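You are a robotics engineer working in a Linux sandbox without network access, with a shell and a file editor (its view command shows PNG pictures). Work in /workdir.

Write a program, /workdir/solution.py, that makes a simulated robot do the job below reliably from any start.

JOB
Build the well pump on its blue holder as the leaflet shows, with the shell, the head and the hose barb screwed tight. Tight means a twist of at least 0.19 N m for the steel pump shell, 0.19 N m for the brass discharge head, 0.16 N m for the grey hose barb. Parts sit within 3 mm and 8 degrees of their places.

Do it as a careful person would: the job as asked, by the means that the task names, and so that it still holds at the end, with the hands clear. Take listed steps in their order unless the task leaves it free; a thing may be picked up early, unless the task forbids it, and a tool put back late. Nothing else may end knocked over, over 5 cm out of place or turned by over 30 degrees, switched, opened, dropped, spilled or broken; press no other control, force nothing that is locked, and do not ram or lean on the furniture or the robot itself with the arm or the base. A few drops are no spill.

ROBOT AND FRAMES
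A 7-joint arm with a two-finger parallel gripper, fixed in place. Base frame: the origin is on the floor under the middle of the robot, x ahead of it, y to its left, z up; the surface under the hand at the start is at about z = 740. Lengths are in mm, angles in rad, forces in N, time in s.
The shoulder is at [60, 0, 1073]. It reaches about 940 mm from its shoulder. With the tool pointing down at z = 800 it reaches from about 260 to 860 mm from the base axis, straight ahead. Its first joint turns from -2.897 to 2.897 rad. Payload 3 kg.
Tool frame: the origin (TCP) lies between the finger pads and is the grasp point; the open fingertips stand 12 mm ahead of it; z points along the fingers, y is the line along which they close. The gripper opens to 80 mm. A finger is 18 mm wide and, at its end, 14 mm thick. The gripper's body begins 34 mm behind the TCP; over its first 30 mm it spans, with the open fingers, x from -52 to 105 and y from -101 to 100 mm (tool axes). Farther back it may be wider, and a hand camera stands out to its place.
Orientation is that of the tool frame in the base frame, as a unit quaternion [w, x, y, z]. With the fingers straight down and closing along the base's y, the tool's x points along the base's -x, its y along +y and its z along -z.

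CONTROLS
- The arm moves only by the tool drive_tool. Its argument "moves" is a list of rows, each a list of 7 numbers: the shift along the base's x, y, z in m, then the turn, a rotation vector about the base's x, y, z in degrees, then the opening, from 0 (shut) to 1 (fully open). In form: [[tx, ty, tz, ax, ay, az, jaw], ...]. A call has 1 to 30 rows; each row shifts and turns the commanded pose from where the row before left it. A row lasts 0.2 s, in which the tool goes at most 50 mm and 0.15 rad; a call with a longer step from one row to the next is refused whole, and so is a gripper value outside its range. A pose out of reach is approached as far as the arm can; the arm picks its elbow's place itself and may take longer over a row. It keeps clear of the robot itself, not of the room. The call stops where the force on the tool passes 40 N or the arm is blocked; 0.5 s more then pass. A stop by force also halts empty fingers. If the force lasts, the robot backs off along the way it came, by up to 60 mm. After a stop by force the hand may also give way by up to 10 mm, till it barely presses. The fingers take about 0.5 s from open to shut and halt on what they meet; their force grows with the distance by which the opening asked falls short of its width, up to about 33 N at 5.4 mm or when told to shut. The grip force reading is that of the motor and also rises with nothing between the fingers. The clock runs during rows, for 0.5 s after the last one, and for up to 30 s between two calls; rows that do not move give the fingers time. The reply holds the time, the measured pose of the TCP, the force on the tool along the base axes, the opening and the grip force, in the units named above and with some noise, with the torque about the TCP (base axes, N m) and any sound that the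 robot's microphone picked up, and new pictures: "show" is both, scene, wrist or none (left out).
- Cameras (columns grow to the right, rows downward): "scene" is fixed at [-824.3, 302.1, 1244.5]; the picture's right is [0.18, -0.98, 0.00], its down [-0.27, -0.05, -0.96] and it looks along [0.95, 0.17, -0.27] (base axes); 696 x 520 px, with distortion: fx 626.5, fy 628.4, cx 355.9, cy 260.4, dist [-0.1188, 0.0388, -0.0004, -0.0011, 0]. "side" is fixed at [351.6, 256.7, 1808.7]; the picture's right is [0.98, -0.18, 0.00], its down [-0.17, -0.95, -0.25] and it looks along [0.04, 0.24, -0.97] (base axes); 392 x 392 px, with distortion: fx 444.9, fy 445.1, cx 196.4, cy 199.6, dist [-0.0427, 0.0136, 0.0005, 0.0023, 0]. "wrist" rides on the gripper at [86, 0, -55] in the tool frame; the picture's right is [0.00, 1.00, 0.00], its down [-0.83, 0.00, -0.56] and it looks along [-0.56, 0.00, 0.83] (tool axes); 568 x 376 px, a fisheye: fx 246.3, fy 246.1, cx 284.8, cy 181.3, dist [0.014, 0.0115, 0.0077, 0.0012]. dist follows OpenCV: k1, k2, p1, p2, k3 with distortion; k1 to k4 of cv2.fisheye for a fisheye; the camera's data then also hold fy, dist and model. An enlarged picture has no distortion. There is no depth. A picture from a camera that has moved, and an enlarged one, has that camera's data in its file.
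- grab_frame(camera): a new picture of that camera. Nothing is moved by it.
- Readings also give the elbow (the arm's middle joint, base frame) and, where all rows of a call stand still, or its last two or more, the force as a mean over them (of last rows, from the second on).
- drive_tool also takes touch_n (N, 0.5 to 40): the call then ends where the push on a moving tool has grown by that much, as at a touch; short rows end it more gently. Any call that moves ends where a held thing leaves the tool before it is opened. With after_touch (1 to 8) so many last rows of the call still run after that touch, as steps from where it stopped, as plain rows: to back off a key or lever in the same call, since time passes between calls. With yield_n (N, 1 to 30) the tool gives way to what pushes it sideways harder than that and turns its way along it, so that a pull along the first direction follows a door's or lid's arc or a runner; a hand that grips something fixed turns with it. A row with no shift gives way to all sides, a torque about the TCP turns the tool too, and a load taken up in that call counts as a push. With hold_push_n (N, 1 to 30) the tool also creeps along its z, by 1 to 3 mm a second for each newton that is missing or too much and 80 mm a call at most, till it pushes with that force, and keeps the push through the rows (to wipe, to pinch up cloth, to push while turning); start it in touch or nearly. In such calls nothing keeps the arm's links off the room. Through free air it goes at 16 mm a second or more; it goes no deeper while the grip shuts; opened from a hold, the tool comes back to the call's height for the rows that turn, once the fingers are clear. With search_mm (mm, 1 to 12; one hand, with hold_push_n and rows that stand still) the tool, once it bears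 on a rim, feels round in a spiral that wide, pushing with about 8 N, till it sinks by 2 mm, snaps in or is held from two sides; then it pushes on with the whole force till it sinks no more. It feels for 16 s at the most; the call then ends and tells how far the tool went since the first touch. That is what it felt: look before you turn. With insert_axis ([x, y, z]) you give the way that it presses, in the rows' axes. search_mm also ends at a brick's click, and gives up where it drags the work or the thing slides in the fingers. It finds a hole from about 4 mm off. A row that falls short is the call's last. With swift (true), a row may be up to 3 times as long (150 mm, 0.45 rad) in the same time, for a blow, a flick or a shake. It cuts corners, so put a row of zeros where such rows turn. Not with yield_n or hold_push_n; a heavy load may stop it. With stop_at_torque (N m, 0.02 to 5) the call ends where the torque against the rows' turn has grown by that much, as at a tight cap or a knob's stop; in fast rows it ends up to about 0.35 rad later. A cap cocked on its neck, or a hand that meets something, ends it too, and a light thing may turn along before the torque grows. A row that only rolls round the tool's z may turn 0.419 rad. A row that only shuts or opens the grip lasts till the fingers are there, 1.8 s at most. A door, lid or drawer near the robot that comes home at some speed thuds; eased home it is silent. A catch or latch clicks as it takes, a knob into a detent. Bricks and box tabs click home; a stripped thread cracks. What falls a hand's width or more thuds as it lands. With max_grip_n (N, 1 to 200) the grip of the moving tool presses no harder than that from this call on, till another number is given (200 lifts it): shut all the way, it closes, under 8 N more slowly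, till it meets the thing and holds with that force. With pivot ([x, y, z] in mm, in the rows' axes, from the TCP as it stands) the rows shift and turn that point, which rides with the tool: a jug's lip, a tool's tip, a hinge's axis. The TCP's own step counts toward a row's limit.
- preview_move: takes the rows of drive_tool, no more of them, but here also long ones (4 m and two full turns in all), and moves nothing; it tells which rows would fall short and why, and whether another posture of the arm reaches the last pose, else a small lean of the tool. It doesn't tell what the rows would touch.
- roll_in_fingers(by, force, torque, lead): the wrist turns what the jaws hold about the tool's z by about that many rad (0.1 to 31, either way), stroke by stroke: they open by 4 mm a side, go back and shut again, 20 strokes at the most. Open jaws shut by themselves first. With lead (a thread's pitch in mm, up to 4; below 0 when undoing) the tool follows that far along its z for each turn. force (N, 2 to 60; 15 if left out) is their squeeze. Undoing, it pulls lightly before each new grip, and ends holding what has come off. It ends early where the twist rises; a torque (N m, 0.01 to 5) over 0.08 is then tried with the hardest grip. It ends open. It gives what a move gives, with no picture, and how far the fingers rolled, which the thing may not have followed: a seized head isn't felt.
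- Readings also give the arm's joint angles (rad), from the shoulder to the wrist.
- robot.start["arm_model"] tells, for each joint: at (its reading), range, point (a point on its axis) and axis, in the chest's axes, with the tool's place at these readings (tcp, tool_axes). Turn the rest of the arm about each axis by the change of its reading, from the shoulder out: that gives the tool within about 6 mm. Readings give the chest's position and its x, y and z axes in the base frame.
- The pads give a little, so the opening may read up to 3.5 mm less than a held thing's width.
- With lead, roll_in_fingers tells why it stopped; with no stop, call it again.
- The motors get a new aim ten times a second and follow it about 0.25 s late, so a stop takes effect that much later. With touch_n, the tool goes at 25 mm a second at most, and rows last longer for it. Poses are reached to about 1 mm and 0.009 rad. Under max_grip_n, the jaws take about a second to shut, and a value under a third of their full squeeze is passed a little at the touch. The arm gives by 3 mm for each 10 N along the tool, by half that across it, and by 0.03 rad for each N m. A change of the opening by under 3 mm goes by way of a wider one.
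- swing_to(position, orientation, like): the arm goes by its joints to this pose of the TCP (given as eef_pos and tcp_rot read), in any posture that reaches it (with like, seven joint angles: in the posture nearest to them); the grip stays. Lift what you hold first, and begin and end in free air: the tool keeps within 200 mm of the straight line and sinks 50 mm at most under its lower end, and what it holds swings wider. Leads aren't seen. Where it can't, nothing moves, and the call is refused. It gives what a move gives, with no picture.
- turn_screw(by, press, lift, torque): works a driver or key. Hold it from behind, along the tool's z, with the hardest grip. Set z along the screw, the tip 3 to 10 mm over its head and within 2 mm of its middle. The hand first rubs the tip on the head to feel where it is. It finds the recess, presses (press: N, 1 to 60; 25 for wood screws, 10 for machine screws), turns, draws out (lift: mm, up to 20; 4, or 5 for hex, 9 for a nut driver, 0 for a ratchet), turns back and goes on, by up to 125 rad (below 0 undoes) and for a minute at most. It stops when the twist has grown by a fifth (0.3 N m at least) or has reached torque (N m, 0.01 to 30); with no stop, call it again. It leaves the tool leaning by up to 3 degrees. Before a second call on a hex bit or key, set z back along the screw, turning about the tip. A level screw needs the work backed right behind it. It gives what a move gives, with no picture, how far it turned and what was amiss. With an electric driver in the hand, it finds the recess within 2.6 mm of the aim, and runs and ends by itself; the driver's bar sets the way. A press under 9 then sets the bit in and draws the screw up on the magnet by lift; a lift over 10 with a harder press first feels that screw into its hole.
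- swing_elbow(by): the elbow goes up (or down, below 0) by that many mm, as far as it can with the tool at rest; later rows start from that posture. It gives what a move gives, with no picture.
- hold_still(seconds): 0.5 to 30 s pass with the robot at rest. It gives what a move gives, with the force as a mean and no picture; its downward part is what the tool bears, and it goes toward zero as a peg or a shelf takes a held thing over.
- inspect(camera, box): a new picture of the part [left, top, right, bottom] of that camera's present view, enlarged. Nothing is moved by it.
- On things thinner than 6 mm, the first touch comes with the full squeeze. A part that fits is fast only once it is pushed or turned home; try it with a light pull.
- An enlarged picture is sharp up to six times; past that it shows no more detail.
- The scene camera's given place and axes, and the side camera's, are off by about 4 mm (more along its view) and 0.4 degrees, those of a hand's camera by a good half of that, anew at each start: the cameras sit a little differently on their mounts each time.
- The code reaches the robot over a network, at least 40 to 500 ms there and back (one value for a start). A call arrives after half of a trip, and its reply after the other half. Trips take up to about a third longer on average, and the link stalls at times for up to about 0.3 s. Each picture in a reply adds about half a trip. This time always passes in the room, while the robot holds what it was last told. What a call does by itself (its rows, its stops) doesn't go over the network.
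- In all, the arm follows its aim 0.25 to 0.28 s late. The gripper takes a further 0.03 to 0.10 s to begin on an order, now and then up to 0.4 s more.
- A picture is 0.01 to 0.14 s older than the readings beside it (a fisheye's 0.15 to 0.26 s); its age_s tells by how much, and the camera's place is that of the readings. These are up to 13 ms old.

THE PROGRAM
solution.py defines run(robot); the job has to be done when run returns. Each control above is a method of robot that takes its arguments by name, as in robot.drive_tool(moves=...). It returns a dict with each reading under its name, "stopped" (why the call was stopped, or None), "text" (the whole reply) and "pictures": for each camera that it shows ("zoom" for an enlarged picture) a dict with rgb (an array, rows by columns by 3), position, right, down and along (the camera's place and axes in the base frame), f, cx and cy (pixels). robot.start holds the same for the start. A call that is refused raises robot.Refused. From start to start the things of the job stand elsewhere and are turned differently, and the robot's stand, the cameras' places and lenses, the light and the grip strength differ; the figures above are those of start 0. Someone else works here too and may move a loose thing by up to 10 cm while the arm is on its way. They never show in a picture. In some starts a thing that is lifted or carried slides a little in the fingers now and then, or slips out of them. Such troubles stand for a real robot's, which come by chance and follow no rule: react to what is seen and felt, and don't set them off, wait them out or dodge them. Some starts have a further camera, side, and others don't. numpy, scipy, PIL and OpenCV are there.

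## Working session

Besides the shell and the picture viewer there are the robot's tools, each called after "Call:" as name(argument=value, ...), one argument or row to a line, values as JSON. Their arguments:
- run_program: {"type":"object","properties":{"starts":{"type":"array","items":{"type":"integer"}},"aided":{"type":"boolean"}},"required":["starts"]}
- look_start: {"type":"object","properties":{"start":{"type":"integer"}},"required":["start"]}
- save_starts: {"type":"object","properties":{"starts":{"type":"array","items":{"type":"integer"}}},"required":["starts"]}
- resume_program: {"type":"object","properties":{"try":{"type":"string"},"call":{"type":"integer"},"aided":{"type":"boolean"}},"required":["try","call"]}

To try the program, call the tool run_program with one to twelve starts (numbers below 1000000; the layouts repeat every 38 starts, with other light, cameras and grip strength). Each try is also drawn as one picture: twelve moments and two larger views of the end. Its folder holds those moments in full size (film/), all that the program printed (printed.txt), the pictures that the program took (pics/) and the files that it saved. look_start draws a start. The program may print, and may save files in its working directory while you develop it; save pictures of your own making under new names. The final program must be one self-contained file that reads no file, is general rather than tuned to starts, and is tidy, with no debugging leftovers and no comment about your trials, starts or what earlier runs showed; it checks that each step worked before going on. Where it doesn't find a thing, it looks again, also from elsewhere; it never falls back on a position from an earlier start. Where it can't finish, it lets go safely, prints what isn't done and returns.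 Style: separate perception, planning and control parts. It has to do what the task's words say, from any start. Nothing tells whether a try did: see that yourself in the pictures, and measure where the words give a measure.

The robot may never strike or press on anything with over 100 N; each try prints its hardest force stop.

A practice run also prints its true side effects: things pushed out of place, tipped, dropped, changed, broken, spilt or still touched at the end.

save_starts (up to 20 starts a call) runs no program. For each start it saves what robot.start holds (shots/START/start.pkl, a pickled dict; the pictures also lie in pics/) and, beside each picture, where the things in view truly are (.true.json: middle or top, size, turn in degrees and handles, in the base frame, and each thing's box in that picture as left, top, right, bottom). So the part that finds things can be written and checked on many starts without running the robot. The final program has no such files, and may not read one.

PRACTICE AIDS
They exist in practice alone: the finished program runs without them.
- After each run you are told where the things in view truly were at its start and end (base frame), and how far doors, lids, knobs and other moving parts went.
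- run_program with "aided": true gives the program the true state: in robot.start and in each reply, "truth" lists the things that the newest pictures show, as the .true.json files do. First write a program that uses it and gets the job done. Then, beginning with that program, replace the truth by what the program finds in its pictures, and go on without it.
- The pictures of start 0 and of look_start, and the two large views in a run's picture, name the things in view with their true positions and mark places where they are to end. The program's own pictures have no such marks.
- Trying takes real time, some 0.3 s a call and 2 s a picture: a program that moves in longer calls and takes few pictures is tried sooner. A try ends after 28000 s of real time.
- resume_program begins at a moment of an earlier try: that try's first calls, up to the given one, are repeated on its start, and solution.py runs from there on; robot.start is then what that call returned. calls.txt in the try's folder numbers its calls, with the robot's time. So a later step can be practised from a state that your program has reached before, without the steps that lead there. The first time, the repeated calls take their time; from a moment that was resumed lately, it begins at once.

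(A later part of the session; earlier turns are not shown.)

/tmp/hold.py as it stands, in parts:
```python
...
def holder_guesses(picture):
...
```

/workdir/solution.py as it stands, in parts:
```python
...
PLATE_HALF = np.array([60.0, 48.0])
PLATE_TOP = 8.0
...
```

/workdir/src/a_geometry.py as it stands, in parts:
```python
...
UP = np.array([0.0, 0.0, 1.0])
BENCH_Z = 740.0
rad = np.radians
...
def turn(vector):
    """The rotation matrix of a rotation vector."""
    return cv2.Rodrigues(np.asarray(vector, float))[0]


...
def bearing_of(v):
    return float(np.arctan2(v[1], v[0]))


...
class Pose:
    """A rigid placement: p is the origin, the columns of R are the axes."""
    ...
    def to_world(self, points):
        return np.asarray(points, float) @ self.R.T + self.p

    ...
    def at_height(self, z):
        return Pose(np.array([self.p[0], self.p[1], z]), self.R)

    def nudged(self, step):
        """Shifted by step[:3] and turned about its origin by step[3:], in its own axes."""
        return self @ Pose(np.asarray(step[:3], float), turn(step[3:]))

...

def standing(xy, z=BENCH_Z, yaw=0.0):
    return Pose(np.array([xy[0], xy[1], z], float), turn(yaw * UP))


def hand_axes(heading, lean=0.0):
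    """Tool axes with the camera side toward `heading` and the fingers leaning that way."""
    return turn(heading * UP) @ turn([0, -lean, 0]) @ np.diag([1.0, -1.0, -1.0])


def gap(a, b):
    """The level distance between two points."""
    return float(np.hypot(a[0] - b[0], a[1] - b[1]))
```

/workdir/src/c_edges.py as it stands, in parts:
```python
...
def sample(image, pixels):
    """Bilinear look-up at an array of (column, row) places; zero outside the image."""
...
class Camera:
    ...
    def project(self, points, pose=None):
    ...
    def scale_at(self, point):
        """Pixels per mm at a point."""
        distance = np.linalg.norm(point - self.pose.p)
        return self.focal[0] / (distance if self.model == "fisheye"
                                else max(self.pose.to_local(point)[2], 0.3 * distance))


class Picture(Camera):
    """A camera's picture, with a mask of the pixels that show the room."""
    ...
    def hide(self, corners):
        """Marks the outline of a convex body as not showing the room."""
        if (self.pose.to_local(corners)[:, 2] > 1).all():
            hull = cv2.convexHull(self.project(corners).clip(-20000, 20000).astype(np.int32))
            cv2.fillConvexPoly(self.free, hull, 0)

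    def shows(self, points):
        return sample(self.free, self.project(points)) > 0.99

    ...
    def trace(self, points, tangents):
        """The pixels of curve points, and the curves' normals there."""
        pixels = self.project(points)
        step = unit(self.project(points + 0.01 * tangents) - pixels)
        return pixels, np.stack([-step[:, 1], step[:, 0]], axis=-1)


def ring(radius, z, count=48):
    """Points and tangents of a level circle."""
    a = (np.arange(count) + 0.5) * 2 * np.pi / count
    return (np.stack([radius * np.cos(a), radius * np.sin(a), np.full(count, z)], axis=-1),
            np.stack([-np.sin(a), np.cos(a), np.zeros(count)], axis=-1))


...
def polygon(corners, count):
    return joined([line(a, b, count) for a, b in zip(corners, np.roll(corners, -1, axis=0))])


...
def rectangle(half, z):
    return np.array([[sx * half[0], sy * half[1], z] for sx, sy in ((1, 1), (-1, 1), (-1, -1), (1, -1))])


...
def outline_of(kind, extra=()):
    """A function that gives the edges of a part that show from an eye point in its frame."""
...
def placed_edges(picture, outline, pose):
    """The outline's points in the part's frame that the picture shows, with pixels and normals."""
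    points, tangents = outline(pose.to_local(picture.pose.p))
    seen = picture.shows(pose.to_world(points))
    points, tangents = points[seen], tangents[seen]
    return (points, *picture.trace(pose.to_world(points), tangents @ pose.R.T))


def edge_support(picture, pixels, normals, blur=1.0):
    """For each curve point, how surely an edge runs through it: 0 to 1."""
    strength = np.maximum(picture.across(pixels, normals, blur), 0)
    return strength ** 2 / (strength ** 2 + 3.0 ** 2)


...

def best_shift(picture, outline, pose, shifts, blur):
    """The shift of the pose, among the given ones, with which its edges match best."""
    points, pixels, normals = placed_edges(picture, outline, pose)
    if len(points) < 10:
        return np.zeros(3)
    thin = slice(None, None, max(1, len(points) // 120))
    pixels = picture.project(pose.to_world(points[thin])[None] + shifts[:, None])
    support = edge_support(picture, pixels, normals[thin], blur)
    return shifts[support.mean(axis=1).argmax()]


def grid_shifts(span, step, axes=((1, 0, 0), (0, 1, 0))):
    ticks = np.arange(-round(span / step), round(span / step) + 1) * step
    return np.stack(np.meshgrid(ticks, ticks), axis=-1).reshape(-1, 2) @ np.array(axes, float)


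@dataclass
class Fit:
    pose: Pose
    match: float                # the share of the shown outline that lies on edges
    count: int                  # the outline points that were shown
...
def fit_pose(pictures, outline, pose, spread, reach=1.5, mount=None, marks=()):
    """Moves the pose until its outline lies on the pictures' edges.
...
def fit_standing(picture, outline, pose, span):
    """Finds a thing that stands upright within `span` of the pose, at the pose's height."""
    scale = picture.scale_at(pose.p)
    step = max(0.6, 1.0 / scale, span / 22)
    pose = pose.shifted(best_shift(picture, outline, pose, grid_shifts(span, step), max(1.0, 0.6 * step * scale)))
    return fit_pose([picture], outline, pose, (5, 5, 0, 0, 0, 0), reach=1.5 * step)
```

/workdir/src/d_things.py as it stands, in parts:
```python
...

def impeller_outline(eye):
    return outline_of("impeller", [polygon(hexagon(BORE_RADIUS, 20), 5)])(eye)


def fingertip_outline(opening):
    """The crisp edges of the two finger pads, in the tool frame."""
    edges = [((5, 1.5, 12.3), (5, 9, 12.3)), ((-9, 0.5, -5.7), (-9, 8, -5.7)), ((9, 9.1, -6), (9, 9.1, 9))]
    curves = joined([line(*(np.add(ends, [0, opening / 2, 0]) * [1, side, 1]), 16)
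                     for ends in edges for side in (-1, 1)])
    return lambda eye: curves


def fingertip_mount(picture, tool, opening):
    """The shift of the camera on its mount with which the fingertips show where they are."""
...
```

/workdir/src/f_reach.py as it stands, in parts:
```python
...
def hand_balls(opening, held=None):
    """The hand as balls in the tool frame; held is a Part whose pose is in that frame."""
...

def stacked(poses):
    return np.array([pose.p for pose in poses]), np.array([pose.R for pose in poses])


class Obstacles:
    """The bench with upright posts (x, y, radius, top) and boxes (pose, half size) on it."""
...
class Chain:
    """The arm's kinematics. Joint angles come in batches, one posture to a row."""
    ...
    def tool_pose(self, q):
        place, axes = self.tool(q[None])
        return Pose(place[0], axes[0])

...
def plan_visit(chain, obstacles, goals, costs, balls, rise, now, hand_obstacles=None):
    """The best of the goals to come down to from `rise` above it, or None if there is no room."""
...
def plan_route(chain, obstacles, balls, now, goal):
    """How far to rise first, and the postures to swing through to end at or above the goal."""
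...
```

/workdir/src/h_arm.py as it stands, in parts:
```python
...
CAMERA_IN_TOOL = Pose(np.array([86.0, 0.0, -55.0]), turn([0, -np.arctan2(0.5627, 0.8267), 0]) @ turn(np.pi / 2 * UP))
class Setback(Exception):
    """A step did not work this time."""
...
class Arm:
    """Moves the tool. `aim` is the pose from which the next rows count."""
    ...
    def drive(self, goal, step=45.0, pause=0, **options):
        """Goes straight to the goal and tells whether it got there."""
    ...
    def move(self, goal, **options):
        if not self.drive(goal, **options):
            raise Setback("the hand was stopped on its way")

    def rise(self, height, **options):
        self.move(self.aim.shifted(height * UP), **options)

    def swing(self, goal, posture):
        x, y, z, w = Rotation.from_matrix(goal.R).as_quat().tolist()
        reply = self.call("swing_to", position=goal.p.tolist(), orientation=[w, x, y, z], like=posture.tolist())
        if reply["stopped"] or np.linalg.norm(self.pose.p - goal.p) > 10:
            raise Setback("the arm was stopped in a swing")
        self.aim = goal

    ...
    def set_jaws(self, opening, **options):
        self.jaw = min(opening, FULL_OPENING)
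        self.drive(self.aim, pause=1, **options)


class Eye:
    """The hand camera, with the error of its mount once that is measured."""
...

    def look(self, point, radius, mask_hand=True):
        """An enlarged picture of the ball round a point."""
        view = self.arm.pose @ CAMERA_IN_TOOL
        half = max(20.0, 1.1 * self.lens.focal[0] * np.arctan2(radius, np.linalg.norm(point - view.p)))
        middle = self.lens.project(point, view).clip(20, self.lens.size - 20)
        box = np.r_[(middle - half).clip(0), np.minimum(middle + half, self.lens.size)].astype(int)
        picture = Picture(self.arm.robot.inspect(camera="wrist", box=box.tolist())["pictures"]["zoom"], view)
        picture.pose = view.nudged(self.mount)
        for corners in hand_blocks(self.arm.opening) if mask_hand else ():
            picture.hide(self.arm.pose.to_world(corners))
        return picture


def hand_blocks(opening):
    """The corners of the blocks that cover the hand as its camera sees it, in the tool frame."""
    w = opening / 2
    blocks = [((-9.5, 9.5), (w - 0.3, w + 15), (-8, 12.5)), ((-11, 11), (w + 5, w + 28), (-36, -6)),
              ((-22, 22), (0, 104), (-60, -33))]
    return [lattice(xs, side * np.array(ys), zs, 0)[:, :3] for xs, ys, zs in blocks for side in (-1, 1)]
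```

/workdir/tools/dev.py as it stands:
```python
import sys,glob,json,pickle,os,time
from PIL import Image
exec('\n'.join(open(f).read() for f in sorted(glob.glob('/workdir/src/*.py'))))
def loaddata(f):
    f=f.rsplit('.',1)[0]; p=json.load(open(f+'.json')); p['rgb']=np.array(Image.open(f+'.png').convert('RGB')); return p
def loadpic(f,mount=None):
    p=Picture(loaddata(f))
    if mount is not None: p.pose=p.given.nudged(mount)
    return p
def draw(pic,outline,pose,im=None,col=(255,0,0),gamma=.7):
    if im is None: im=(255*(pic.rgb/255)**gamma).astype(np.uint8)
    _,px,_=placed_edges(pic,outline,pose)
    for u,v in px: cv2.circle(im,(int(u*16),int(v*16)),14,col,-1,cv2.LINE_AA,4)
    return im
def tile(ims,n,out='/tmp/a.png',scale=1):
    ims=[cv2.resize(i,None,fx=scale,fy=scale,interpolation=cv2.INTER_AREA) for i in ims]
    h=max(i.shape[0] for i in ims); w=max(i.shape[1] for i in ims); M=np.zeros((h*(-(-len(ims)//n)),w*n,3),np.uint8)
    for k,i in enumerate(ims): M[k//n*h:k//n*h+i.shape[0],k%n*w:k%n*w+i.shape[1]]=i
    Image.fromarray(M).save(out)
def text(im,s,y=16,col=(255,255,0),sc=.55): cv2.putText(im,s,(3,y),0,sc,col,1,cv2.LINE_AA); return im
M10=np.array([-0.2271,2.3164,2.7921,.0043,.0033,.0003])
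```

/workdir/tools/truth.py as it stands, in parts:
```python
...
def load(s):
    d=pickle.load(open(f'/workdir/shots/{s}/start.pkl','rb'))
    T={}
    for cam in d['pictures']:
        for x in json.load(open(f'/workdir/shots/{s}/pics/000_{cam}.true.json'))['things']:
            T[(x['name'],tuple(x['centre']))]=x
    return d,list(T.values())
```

View /tmp/a.png

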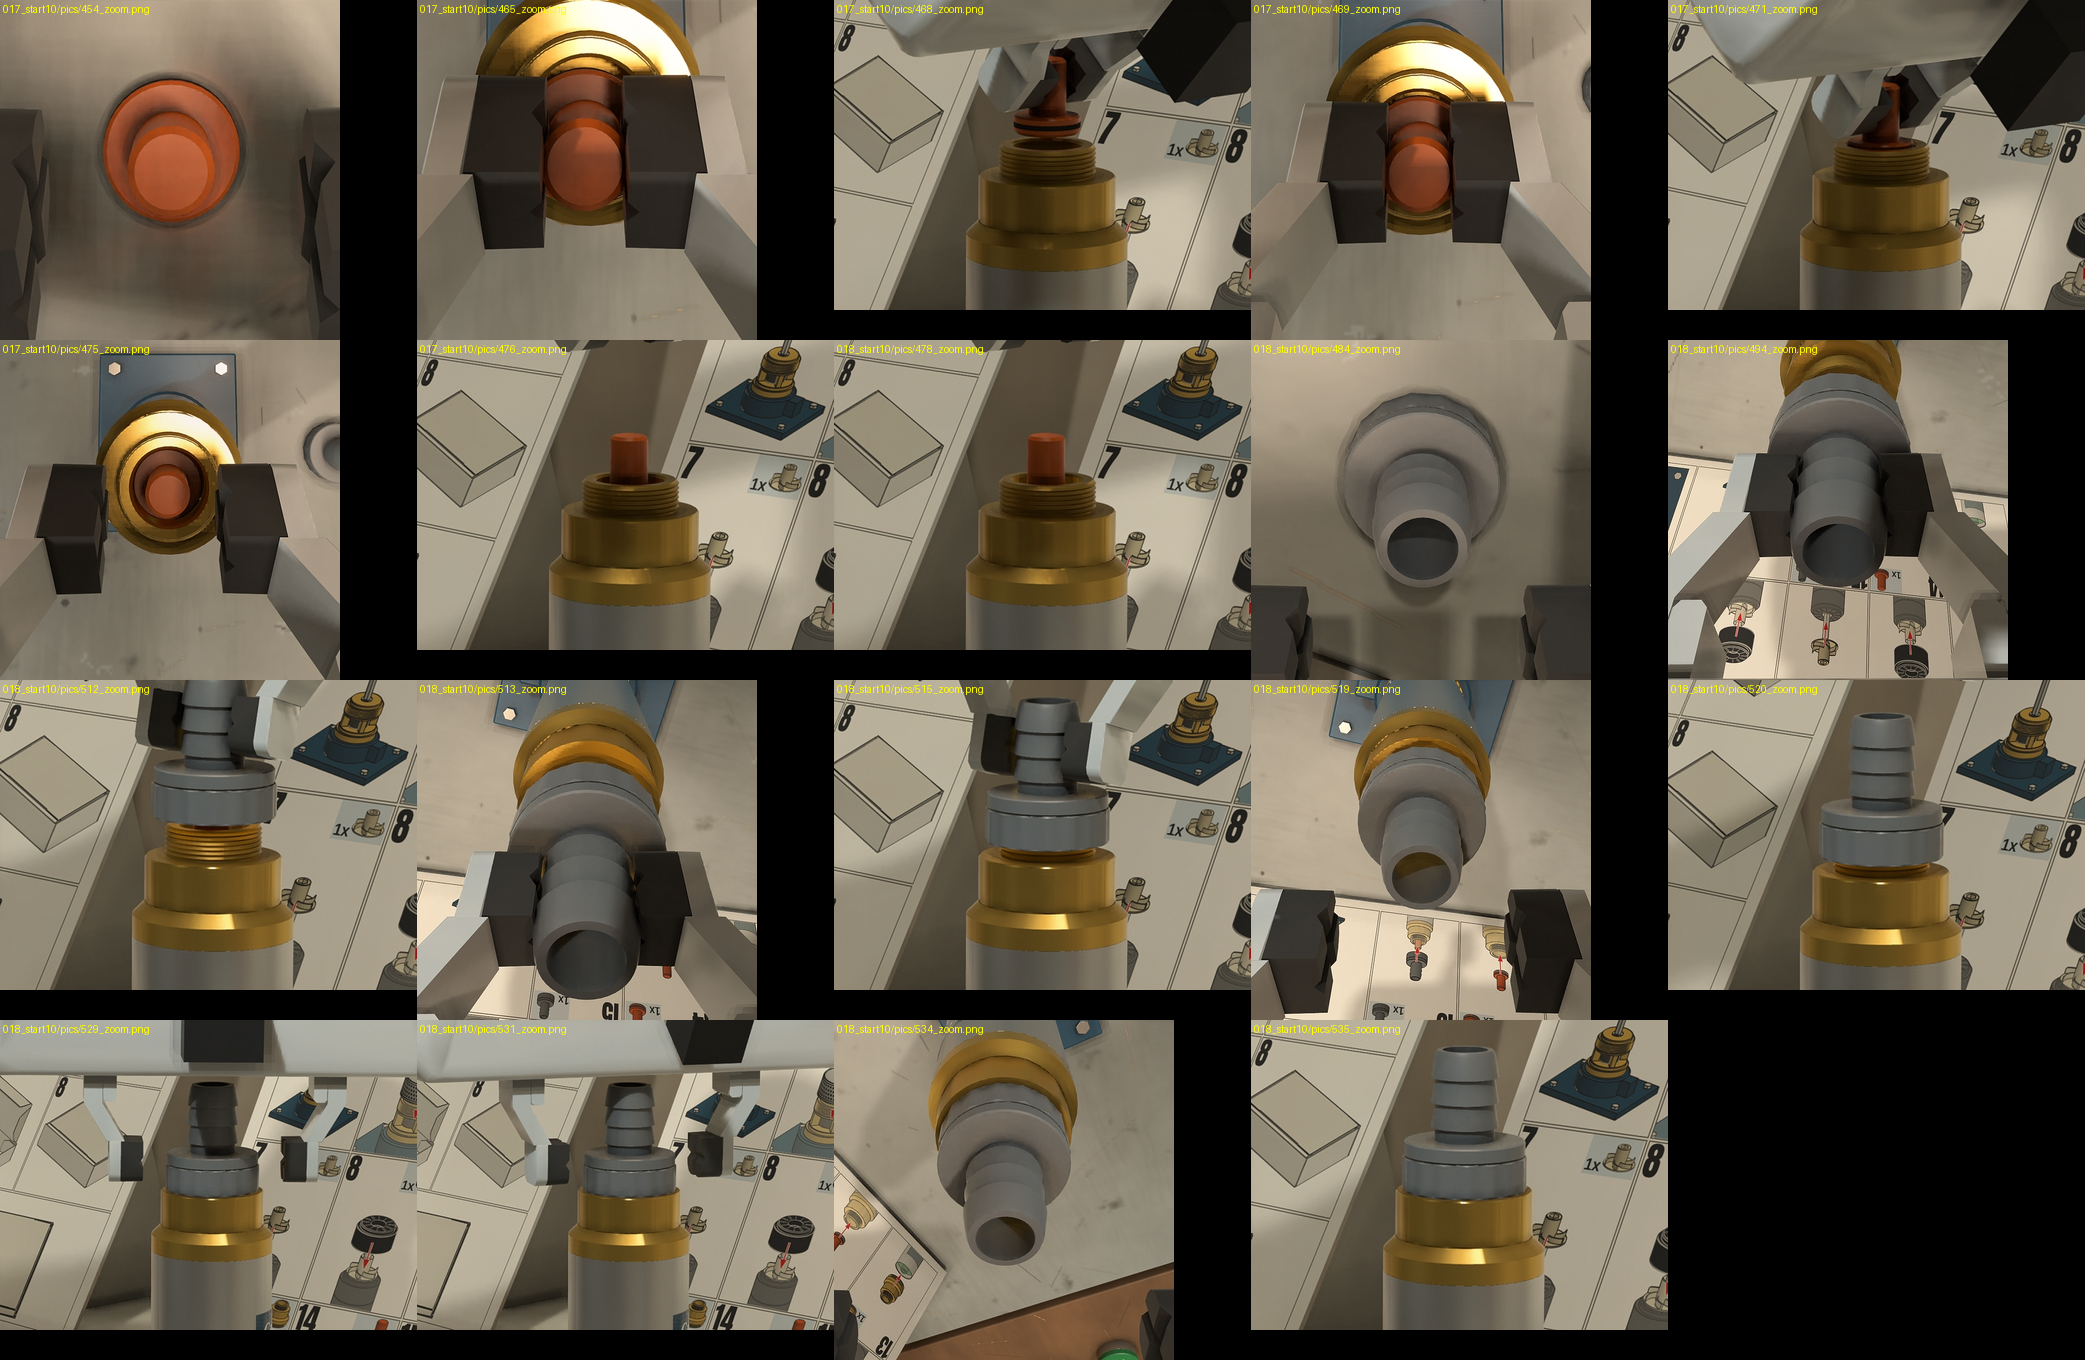

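```bash
cd /workdir; python - <<'EOF'
s=open('src/c_edges.py').read()
old=s[s.index("def best_shift("):s.index("def grid_shifts(")]
new='''def best_shift(picture, outline, pose, shifts, blur):
    """The shift of the pose, among the given ones, with which its edges match best."""
    points, pixels, normals = placed_edges(picture, outline, pose)
    if len(points) < 10:
        return np.zeros(3)
    thin = slice(None, None, max(1, len(points) // 120))
    pixels = picture.project(pose.to_world(points[thin])[None] + shifts[:, None])
    support = edge_support(picture, pixels, normals[thin], blur)
    return shifts[support.mean(axis=1).argmax()]


def curve_support(picture, curves, poses, blur):
    """For each pose of a set of curves, how much of them lies on the picture's edges."""
    places, axes = stacked(poses)
    points, tangents = (v @ axes.transpose(0, 2, 1) for v in curves)
    points = points + places[:, None]
    return (edge_support(picture, *picture.trace(points, tangents), blur) * picture.shows(points)).mean(axis=1)


'''
s=s.replace(old,new).replace("np.stack([-step[:, 1], step[:, 0]], axis=-1)","np.stack([-step[..., 1], step[..., 0]], axis=-1)")
open('src/c_edges.py','w').write(s)
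s=open('src/f_reach.py').read()
st='''def stacked(poses):
    return np.array([pose.p for pose in poses]), np.array([pose.R for pose in poses])


'''
s=s.replace(st,''); open('src/f_reach.py','w').write(s)
s=open('src/a_geometry.py').read()
s=s.replace("def standing(",st+"def standing("); open('src/a_geometry.py','w').write(s)
s=open('src/d_things.py').read()
s=s.replace('''def impeller_outline(eye):''','''def holder_guesses(picture):
    """Places, with their merit, where a brass part shows over a blue plate of the holder's size."""
    smooth = cv2.GaussianBlur(picture.log, (0, 0), 1.0)
    warmth = smooth[..., 0] - smooth[..., 2]
    warmth -= np.median(warmth)
    blue, brass = ((-warmth - 0.25) / 0.35).clip(0, 1), ((warmth - 0.15) / 0.35).clip(0, 1)
    spots = grid_shifts(950, 8) + BENCH_Z * UP
    spots = spots[(np.hypot(spots[:, 0], spots[:, 1]) < 950) & picture.shows(spots)]

    def share(colour, radius, z):
        return sample(colour, picture.project(spots[:, None] + ring(radius, z, 10)[0])).mean(axis=1)

    merit = share(blue, 44, PLATE_TOP) * share(brass, 14, 62) * (1 - share(blue, 100, 0)) ** 2
    guesses = []
    while len(guesses) < 3 and merit.max(initial=0) > 0.1:
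        best = merit.argmax()
        guesses.append((float(merit[best]), spots[best]))
        merit[np.linalg.norm(spots - spots[best], axis=1) < 120] = 0
    return guesses


def fit_holder(picture, guess):
    """The holder near a guess, its y axis pointing away from the robot."""
    nearer = [spot for _, spot in holder_guesses(picture) if gap(spot, guess) < 100]
    place = fit_standing(picture, outline_of("holder"), standing(nearer[0] if nearer else guess), 25).pose.p
    poses = [standing(place, yaw=bearing_of(place) - yaw) for yaw in rad(np.arange(0, 180, 1.5))]
    pose = poses[curve_support(picture, polygon(rectangle(PLATE_HALF, PLATE_TOP), 20), poses, 2.0).argmax()]
    return fit_pose([picture], holder_outline, pose, (5, 5, 5, 0, 0, 0.05), reach=4)


def impeller_outline(eye):''')
open('src/d_things.py','w').write(s)
s=open('src/h_arm.py').read()
old=s[s.index("    def look(self"):s.index("def hand_blocks")]
new='''    def picture(self, data, mask_hand=True):
        picture = Picture(data, self.arm.pose @ CAMERA_IN_TOOL)
        picture.pose = picture.given.nudged(self.mount)
        for corners in hand_blocks(self.arm.opening) if mask_hand else ():
            picture.hide(self.arm.pose.to_world(corners))
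        return picture

    def frame(self):
        """A picture of the camera's whole view."""
        return self.picture(self.arm.robot.grab_frame(camera="wrist")["pictures"]["wrist"])

    def look(self, point, radius, mask_hand=True):
        """An enlarged picture of the ball round a point."""
        view = self.arm.pose @ CAMERA_IN_TOOL
        half = max(20.0, 1.1 * self.lens.focal[0] * np.arctan2(radius, np.linalg.norm(point - view.p)))
        middle = self.lens.project(point, view).clip(20, self.lens.size - 20)
        box = np.r_[(middle - half).clip(0), np.minimum(middle + half, self.lens.size)].astype(int)
        return self.picture(self.arm.robot.inspect(camera="wrist", box=box.tolist())["pictures"]["zoom"], mask_hand)


'''
s=s.replace(old,new); open('src/h_arm.py','w').write(s)
EOF
cat > exp/run3.py <<'EOF'

import pickle
np.set_printoptions(precision=2, suppress=True, linewidth=200)
def view_pose(point, heading, lean, distance, off=0.0):
    R = hand_axes(heading, lean); c = Pose(np.zeros(3), R) @ CAMERA_IN_TOOL
    return Pose(np.array(point, float) - (c.R @ [0, np.sin(off), np.cos(off)]) * distance - c.p, R)
def travel(a,c,O,balls,v):
    r=plan_route(c,O,balls,a.joints,v.posture_above)
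    if r is None: raise Setback('no route')
    if r[0]: a.rise(r[0])
    for q in r[1]: a.swing(c.tool_pose(q),q)
    if np.linalg.norm(a.aim.p-v.above.p)>3: a.move(v.above)
def run(robot):
    a=Arm(robot); e=Eye(a); c=Chain(robot.start); LOG={}
    def keep(name,p): LOG[name]=dict(rgb=p.rgb,focal=p.focal,centre=p.centre,model=p.model,dist=p.dist,p=p.given.p,R=p.given.R,tool=(a.pose.p,a.pose.R),opening=a.opening); return p
    gs=sorted(holder_guesses(Picture(robot.start['pictures']['scene']))+holder_guesses(Picture(robot.start['pictures']['wrist'])),key=lambda g:-g[0])
    O=Obstacles([],[(standing((0,0)),np.array([1500,1500,275.]))]); B=hand_balls(80)
    def go(p,hd,leans,D,O,B,off=0):
        opts=[(dh,l) for dh in (0,-15,15,-30,30,-50,50) for l in leans]
        goals=[view_pose(p,hd+rad(dh),rad(l),D,off) for dh,l in opts]
        v=plan_visit(c,O,goals,[abs(dh)/50+abs(l-leans[0])/20 for dh,l in opts],B,0,a.joints)
        if v is None: print('no view',p); return False
        travel(a,c,O,B,v); a.drive(a.aim); return True
    g=gs[0][1]; go(g,bearing_of(g-c.shoulder),(30,20,40),430,O,B)
    f=fit_holder(keep('holder',e.look(g+50*UP,150)),g); H=f.pose; m0=f.match; H0=H.p
    H=H.at_height(740)
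    for k,(x,y) in enumerate(((40,-60),(-200,0),(260,0))):
        if not go(H.to_world([x,y,0]),H.yaw+np.pi/2,(30,20,40),430,O,B): continue
        fr=keep(f'frame{k}',e.frame())
        for i,px in enumerate((-220,40,300)):
            for j,py in enumerate((-130,130)):
                if abs(px-x)<300: keep(f'tile{k}{i}{j}',e.look(H.to_world([px,py,0]),165))
    O=Obstacles([],[(standing((0,0)),np.array([1500,1500,170.])),(H@Pose(np.array([0,160+75,130.]),turn([rad(60),0,0])),np.array([900,152,6.]))])
    p=H.p+70*UP; out=H.yaw+np.pi/2; pics=[]; B=hand_balls(50); a.set_jaws(50)
    for hd,lean in [(250,0),(300,30),(60,30),(110,0)]:
        if go(p,out+rad(hd),(lean,),300,O,B,rad(-5)): pics.append(keep(f'cal{hd}',e.look(p,105)))
    tip=keep('tip',e.look(a.pose.p,45,False)); m,q=fingertip_mount(tip,a.pose,a.opening); marks=[(tip,fingertip_outline(a.opening),a.pose)]
    f=fit_pose(pics,holder_outline,H,(8,8,3,0,0,.05),reach=8,mount=m,marks=marks)
    f=fit_pose(pics,holder_outline,f.pose,(3,3,2,0,0,.05),reach=3,mount=f.mount,marks=marks)
    f=fit_pose(pics,holder_outline,f.pose,(3,3,2,0,0,.05),reach=1,mount=f.mount,marks=marks)
    print(round(m0,2),H0,round(q,2),f.pose.p,round(f.pose.yaw,3),round(f.match,2),f.mount*[1,1,1,1e3,1e3,1e3])
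    LOG['H']=(f.pose.p,f.pose.R); LOG['mount']=f.mount; LOG['start']={k:v for k,v in robot.start.items() if k!='pictures'}; LOG['scene']=robot.start['pictures']['scene']
    pickle.dump(LOG,open('survey.pkl','wb'))
EOF
cat src/*.py exp/run3.py > solution.py
```

```text
(no output)
```

Call:
run_program(
  starts=[0,1,5],
)

```text
start 0: the program ran to its end; ended at 35 s after 40 calls; force stops 0; side effects: none; picture: runs/019_start0/film.png
truly, at the start (base frame, mm): intake screen middle [505.0, 456.0, 751.0], turned -171.0 degrees; cream impeller middle [351.0, 505.0, 750.0], turned -106.0 degrees; black diffuser middle [119.0, 549.0, 752.0], turned 6.0 degrees; cream impeller middle [434.0, 495.0, 750.0], turned 140.0 degrees; black diffuser middle [346.0, 426.0, 752.0], turned -150.0 degrees; cream impeller middle [243.0, 694.0, 750.0], turned -176.0 degrees; black diffuser middle [161.0, 707.0, 752.0], turned 1.0 degrees; cream impeller middle [200.0, 501.0, 750.0], turned -19.0 degrees; black diffuser middle [310.0, 710.0, 752.0], turned 100.0 degrees; green top bearing middle [598.0, 412.0, 750.0], turned 138.0 degrees; orange check poppet middle [195.0, 617.0, 752.0], turned -87.0 degrees; steel pump shell middle [496.0, 663.0, 794.0], turned 44.0 degrees; brass discharge head middle [585.0, 550.0, 762.0], turned -167.0 degrees; grey hose barb middle [591.0, 649.0, 762.0], turned 22.0 degrees; blue tape reel middle [-50.0, 453.0, 748.0], turned 0.0 degrees
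truly, at the end (base frame, mm): intake screen middle [505.0, 456.0, 751.0], turned -171.0 degrees; cream impeller middle [351.0, 505.0, 750.0], turned -106.0 degrees; black diffuser middle [119.0, 549.0, 752.0], turned 6.0 degrees; cream impeller middle [434.0, 495.0, 750.0], turned 140.0 degrees; black diffuser middle [346.0, 426.0, 752.0], turned -150.0 degrees; cream impeller middle [243.0, 694.0, 750.0], turned -176.0 degrees; black diffuser middle [161.0, 707.0, 752.0], turned 1.0 degrees; cream impeller middle [200.0, 501.0, 750.0], turned -19.0 degrees; black diffuser middle [310.0, 710.0, 752.0], turned 100.0 degrees; green top bearing middle [598.0, 412.0, 750.0], turned 138.0 degrees; orange check poppet middle [195.0, 617.0, 752.0], turned -87.0 degrees; steel pump shell middle [496.0, 663.0, 794.0], turned 44.0 degrees; brass discharge head middle [585.0, 550.0, 762.0], turned -167.0 degrees; grey hose barb middle [591.0, 649.0, 762.0], turned 22.0 degrees; well pump leaflet middle [332.0, 896.0, 873.0], turned -4.0 degrees; yellow gasket carton middle [-50.0, 550.0, 749.0], turned 84.0 degrees
0.94 [362.6  588.62 742.86] 0.79 [364.93 588.02 740.53] -0.0 0.76 [ 1.53 -0.15  0.52  2.71  1.53 -0.65]

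start 1: the program ran to its end; ended at 38 s after 40 calls; force stops 0; side effects: none; picture: runs/019_start1/film.png
truly, at the start (base frame, mm): intake screen middle [917.0, 227.0, 751.0], turned 58.0 degrees; cream impeller middle [377.0, 474.0, 750.0], turned -163.0 degrees; black diffuser middle [447.0, 331.0, 752.0], turned 173.0 degrees; cream impeller middle [552.0, 478.0, 750.0], turned 13.0 degrees; black diffuser middle [539.0, 649.0, 752.0], turned 63.0 degrees; cream impeller middle [760.0, 307.0, 750.0], turned 2.0 degrees; black diffuser middle [610.0, 553.0, 752.0], turned 54.0 degrees; cream impeller middle [503.0, 580.0, 750.0], turned 8.0 degrees; black diffuser middle [472.0, 434.0, 752.0], turned -25.0 degrees; green top bearing middle [642.0, 99.0, 750.0], turned 26.0 degrees; orange check poppet middle [806.0, 383.0, 752.0], turned -64.0 degrees; steel pump shell middle [658.0, 240.0, 794.0], turned -14.0 degrees; brass discharge head middle [771.0, 181.0, 762.0], turned -9.0 degrees; grey hose barb middle [502.0, 245.0, 762.0], turned 0.0 degrees; blue tape reel middle [214.0, 568.0, 748.0], turned -45.0 degrees
truly, at the end (base frame, mm): intake screen middle [917.0, 227.0, 751.0], turned 58.0 degrees; cream impeller middle [377.0, 474.0, 750.0], turned -163.0 degrees; black diffuser middle [447.0, 331.0, 752.0], turned 173.0 degrees; cream impeller middle [552.0, 478.0, 750.0], turned 13.0 degrees; black diffuser middle [539.0, 649.0, 752.0], turned 63.0 degrees; cream impeller middle [760.0, 307.0, 750.0], turned 2.0 degrees; black diffuser middle [610.0, 553.0, 752.0], turned 54.0 degrees; cream impeller middle [503.0, 580.0, 750.0], turned 8.0 degrees; black diffuser middle [472.0, 434.0, 752.0], turned -25.0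 degrees; green top bearing middle [642.0, 99.0, 750.0], turned 26.0 degrees; orange check poppet middle [806.0, 383.0, 752.0], turned -64.0 degrees; steel pump shell middle [658.0, 240.0, 794.0], turned -14.0 degrees; brass discharge head middle [771.0, 181.0, 762.0], turned -9.0 degrees; grey hose barb middle [502.0, 245.0, 762.0], turned 0.0 degrees; well pump leaflet middle [783.0, 646.0, 873.0], turned -52.0 degrees; yellow gasket carton middle [283.0, 636.0, 749.0], turned 39.0 degrees
0.92 [599.03 368.17 738.47] 0.78 [603.07 369.8  739.85] -0.786 0.81 [ 0.97 -2.22 -2.8   4.7  -0.95  6.29]

start 5: the program ran to its end; ended at 36 s after 40 calls; force stops 0; side effects: none; picture: runs/019_start5/film.png
truly, at the start (base frame, mm): intake screen middle [844.0, 97.0, 751.0], turned -26.0 degrees; cream impeller middle [306.0, 182.0, 750.0], turned 136.0 degrees; black diffuser middle [506.0, -15.0, 752.0], turned 108.0 degrees; cream impeller middle [635.0, 249.0, 750.0], turned -98.0 degrees; black diffuser middle [602.0, 349.0, 752.0], turned -113.0 degrees; cream impeller middle [429.0, 164.0, 750.0], turned 107.0 degrees; black diffuser middle [486.0, 215.0, 752.0], turned 24.0 degrees; cream impeller middle [524.0, 446.0, 750.0], turned 8.0 degrees; black diffuser middle [452.0, 329.0, 752.0], turned 67.0 degrees; green top bearing middle [736.0, -108.0, 750.0], turned 68.0 degrees; orange check poppet middle [724.0, 32.0, 752.0], turned -117.0 degrees; steel pump shell middle [629.0, -48.0, 794.0], turned -173.0 degrees; brass discharge head middle [483.0, 101.0, 762.0], turned -141.0 degrees; grey hose barb middle [523.0, 285.0, 762.0], turned 134.0 degrees
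truly, at the end (base frame, mm): intake screen middle [844.0, 97.0, 751.0], turned -26.0 degrees; cream impeller middle [306.0, 182.0, 750.0], turned 136.0 degrees; black diffuser middle [506.0, -15.0, 752.0], turned 108.0 degrees; cream impeller middle [635.0, 249.0, 750.0], turned -98.0 degrees; black diffuser middle [602.0, 349.0, 752.0], turned -113.0 degrees; cream impeller middle [429.0, 164.0, 750.0], turned 107.0 degrees; black diffuser middle [486.0, 215.0, 752.0], turned 24.0 degrees; cream impeller middle [524.0, 446.0, 750.0], turned 8.0 degrees; black diffuser middle [452.0, 329.0, 752.0], turned 67.0 degrees; green top bearing middle [736.0, -108.0, 750.0], turned 68.0 degrees; orange check poppet middle [724.0, 32.0, 752.0], turned -117.0 degrees; steel pump shell middle [629.0, -48.0, 794.0], turned -173.0 degrees; brass discharge head middle [483.0, 101.0, 762.0], turned -141.0 degrees; grey hose barb middle [523.0, 285.0, 762.0], turned 134.0 degrees; well pump leaflet middle [905.0, 294.0, 873.0], turned -46.0 degrees; yellow gasket carton middle [283.0, 424.0, 749.0], turned 39.0 degrees
0.93 [601.67 158.31 736.95] 0.98 [603.13 157.83 740.84] -0.785 0.81 [ 0.08  0.69 -4.43  4.19  1.88 -0.06]
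```

```bash
cd /workdir; ls runs; df -h /workdir | tail -1
```

```text
002_start10
004_start10
005_start10
006_start10
007_start10
008_start10
009_start10
010_start10
011_start10
012_start10
013_start10
014_start10
015_start10
016_start10
017_start10
018_start10
019_start0
019_start1
019_start5
/dev/vda        252G  1.9G   80G   3% /
```

```bash
cd /workdir; cat >> tools/dev.py <<'EOF'
def loadsurvey(d):
    L=pickle.load(open(f'{d}/survey.pkl','rb')); out={}
    for k,v in L.items():
        if isinstance(v,dict) and 'focal' in v:
            p=Picture(dict(rgb=v['rgb'],f=v['focal'][0],fy=v['focal'][1],cx=v['centre'][0],cy=v['centre'][1],model=v['model'],dist=v['dist'],right=[1,0,0],down=[0,1,0],along=[0,0,1]),Pose(v['p'],v['R']))
            p.pose=p.given.nudged(L['mount'])
            if k!='tip':
                for c in hand_blocks(v['opening']): p.hide(Pose(*v['tool']).to_world(c))
            out[k]=p
    return Pose(*L['H']),out,L
EOF
cat > /tmp/t.py <<'EOF'
exec(open('/workdir/tools/dev.py').read())
H,P,L=loadsurvey('/workdir/runs/019_start1')
tile([text(np.ascontiguousarray((p.rgb*(.6+.4*p.free[...,None])).astype(np.uint8)),k) for k,p in P.items() if k[:3] in('fra','til')],5,scale=.7)
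print({k:(p.rgb.shape,round(p.scale_at(H.p),2)) for k,p in P.items()})
EOF
python /tmp/t.py
```

```text
{'holder': ((568, 568, 3), np.float64(1.41)), 'frame0': ((376, 568, 3), np.float64(0.57)), 'tile000': ((568, 568, 3), np.float64(1.22)), 'tile001': ((568, 568, 3), np.float64(1.06)), 'tile010': ((568, 568, 3), np.float64(1.44)), 'tile011': ((568, 568, 3), np.float64(1.33)), 'tile020': ((568, 568, 3), np.float64(1.23)), 'tile021': ((568, 568, 3), np.float64(1.23)), 'frame1': ((376, 568, 3), np.float64(0.52)), 'tile100': ((568, 568, 3), np.float64(1.39)), 'tile101': ((568, 568, 3), np.float64(1.33)), 'tile110': ((568, 568, 3), np.float64(1.2)), 'tile111': ((568, 568, 3), np.float64(1.13)), 'frame2': ((376, 568, 3), np.float64(0.48)), 'tile210': ((568, 568, 3), np.float64(1.23)), 'tile211': ((568, 568, 3), np.float64(1.21)), 'tile220': ((568, 568, 3), np.float64(1.34)), 'tile221': ((568, 568, 3), np.float64(1.29)), 'cal250': ((568, 568, 3), np.float64(1.9)), 'cal300': ((568, 568, 3), np.float64(1.84)), 'cal60': ((568, 568, 3), np.float64(1.84)), 'cal110': ((568, 568, 3), np.float64(1.88)), 'tip': ((568, 568, 3), np.float64(1.26))}
```

View /tmp/a.png

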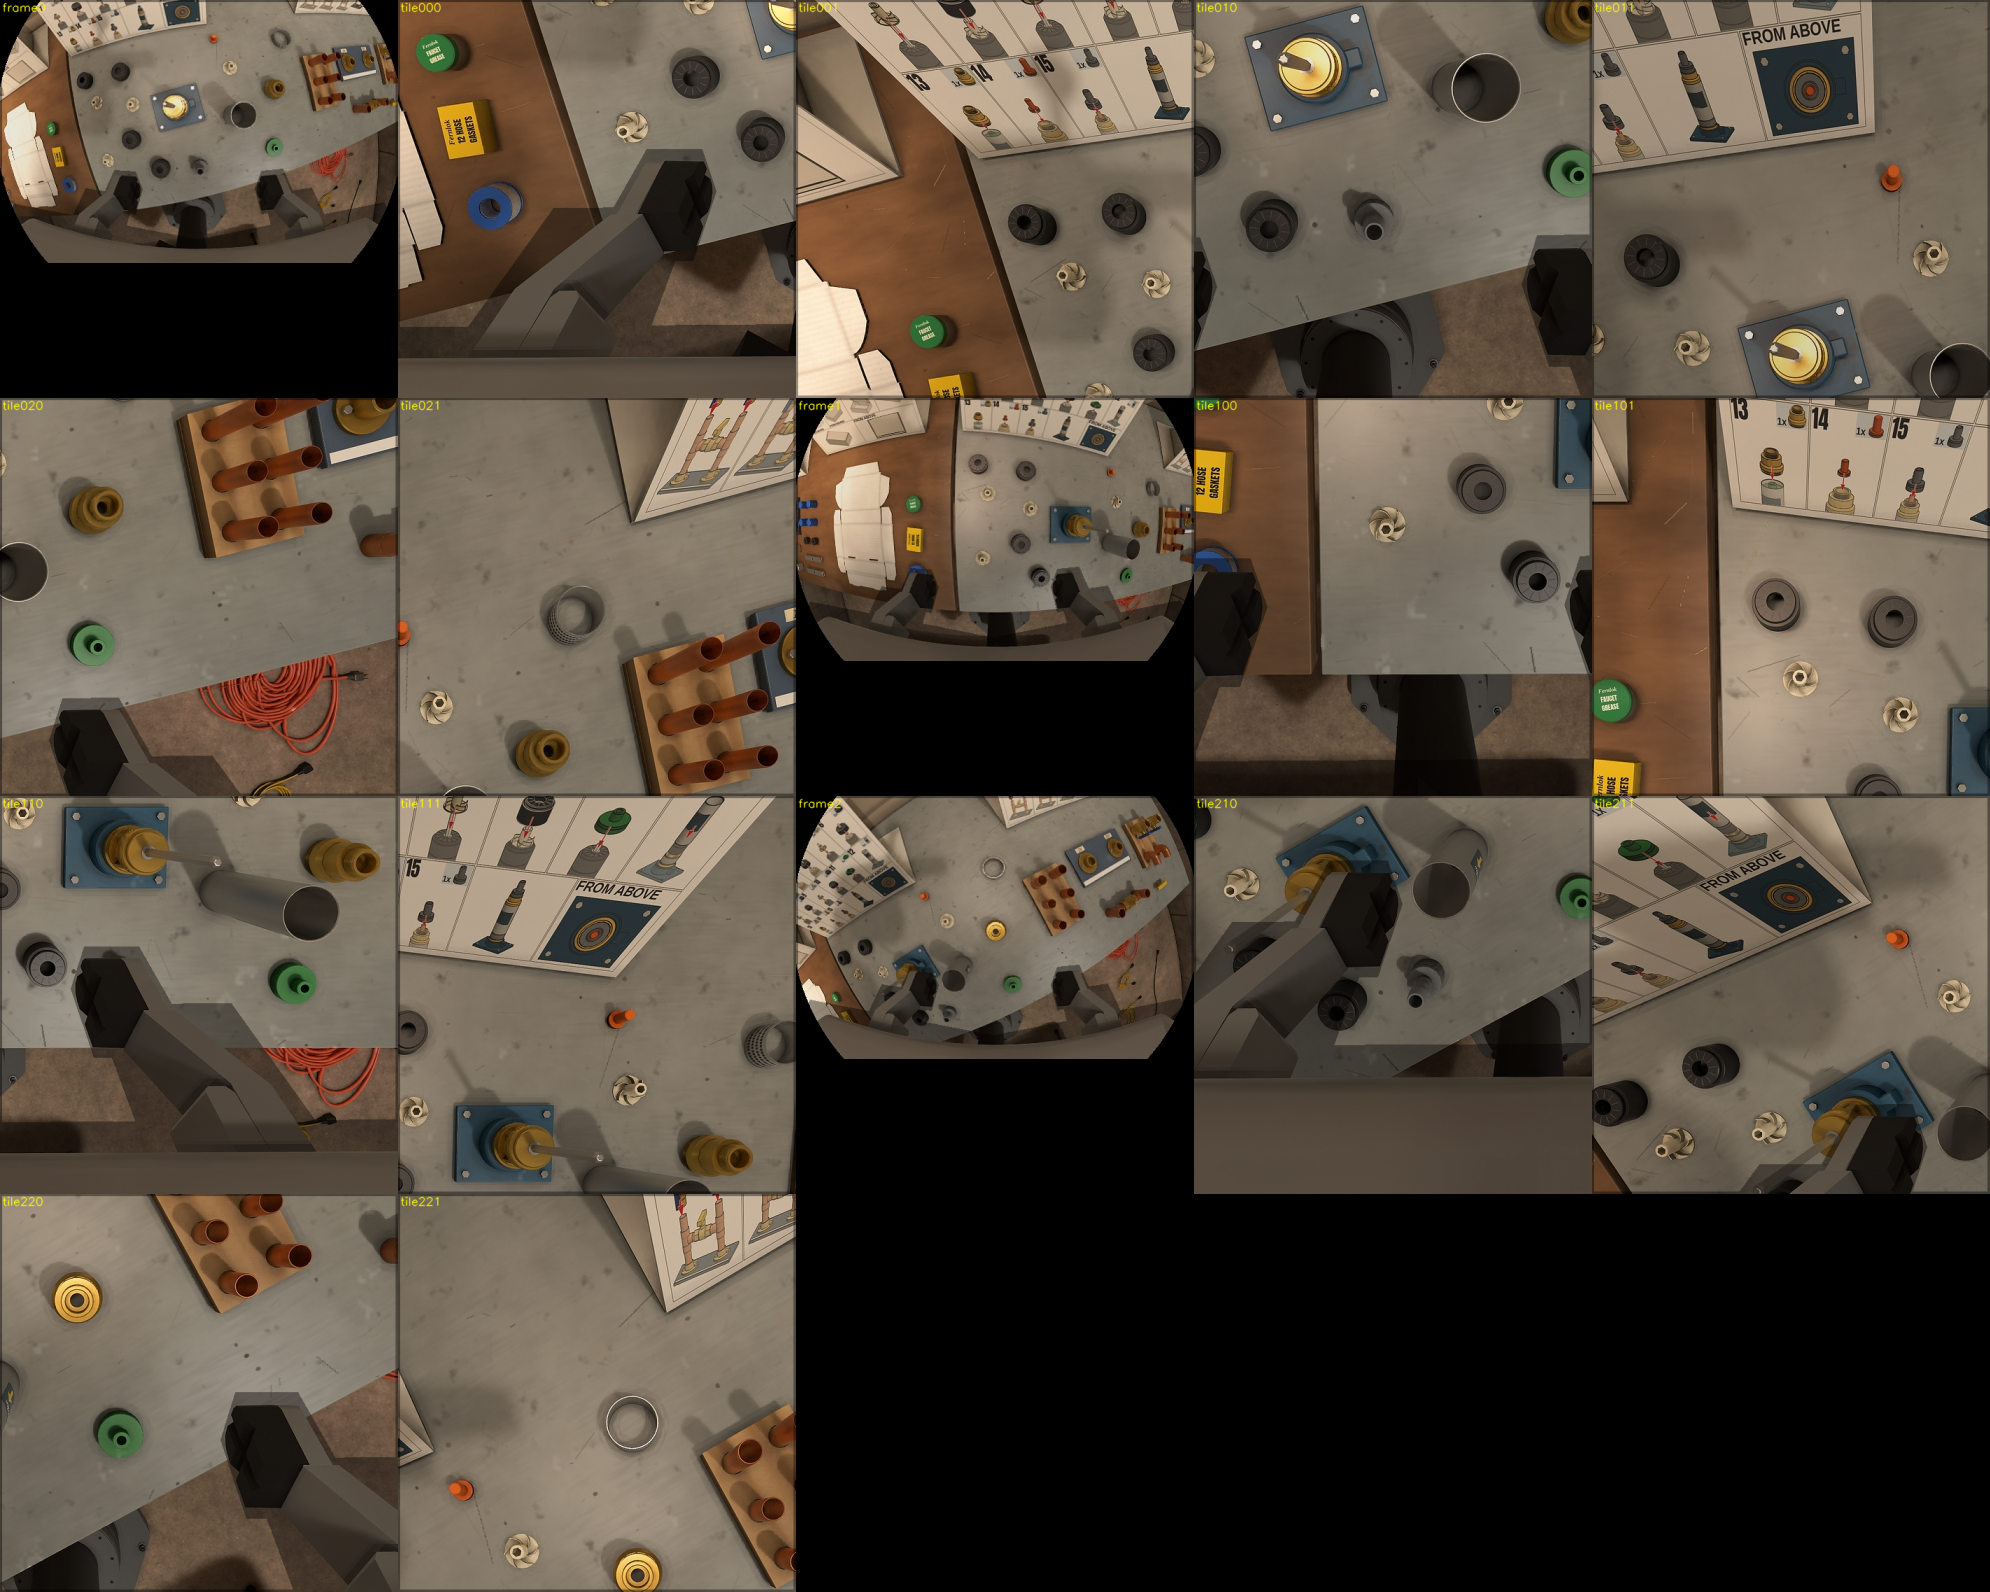

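```bash
cd /workdir; python - <<'EOF'
s=open('exp/run3.py').read()
s=s.replace("go(g,bearing_of(g-c.shoulder),(30,20,40),430,O,B)","go(g,bearing_of(g-c.shoulder),(20,30,40),430,O,B,rad(-14))")
s=s.replace("H.yaw+np.pi/2,(30,20,40),430,O,B)","H.yaw+np.pi/2,(20,30,40),430,O,B,rad(-14))")
s=s.replace("((40,-60),(-200,0),(260,0))","((40,-50),(-180,0),(240,0))")
open('exp/run3.py','w').write(s)
EOF
cat src/*.py exp/run3.py > solution.py
```

```text
(no output)
```

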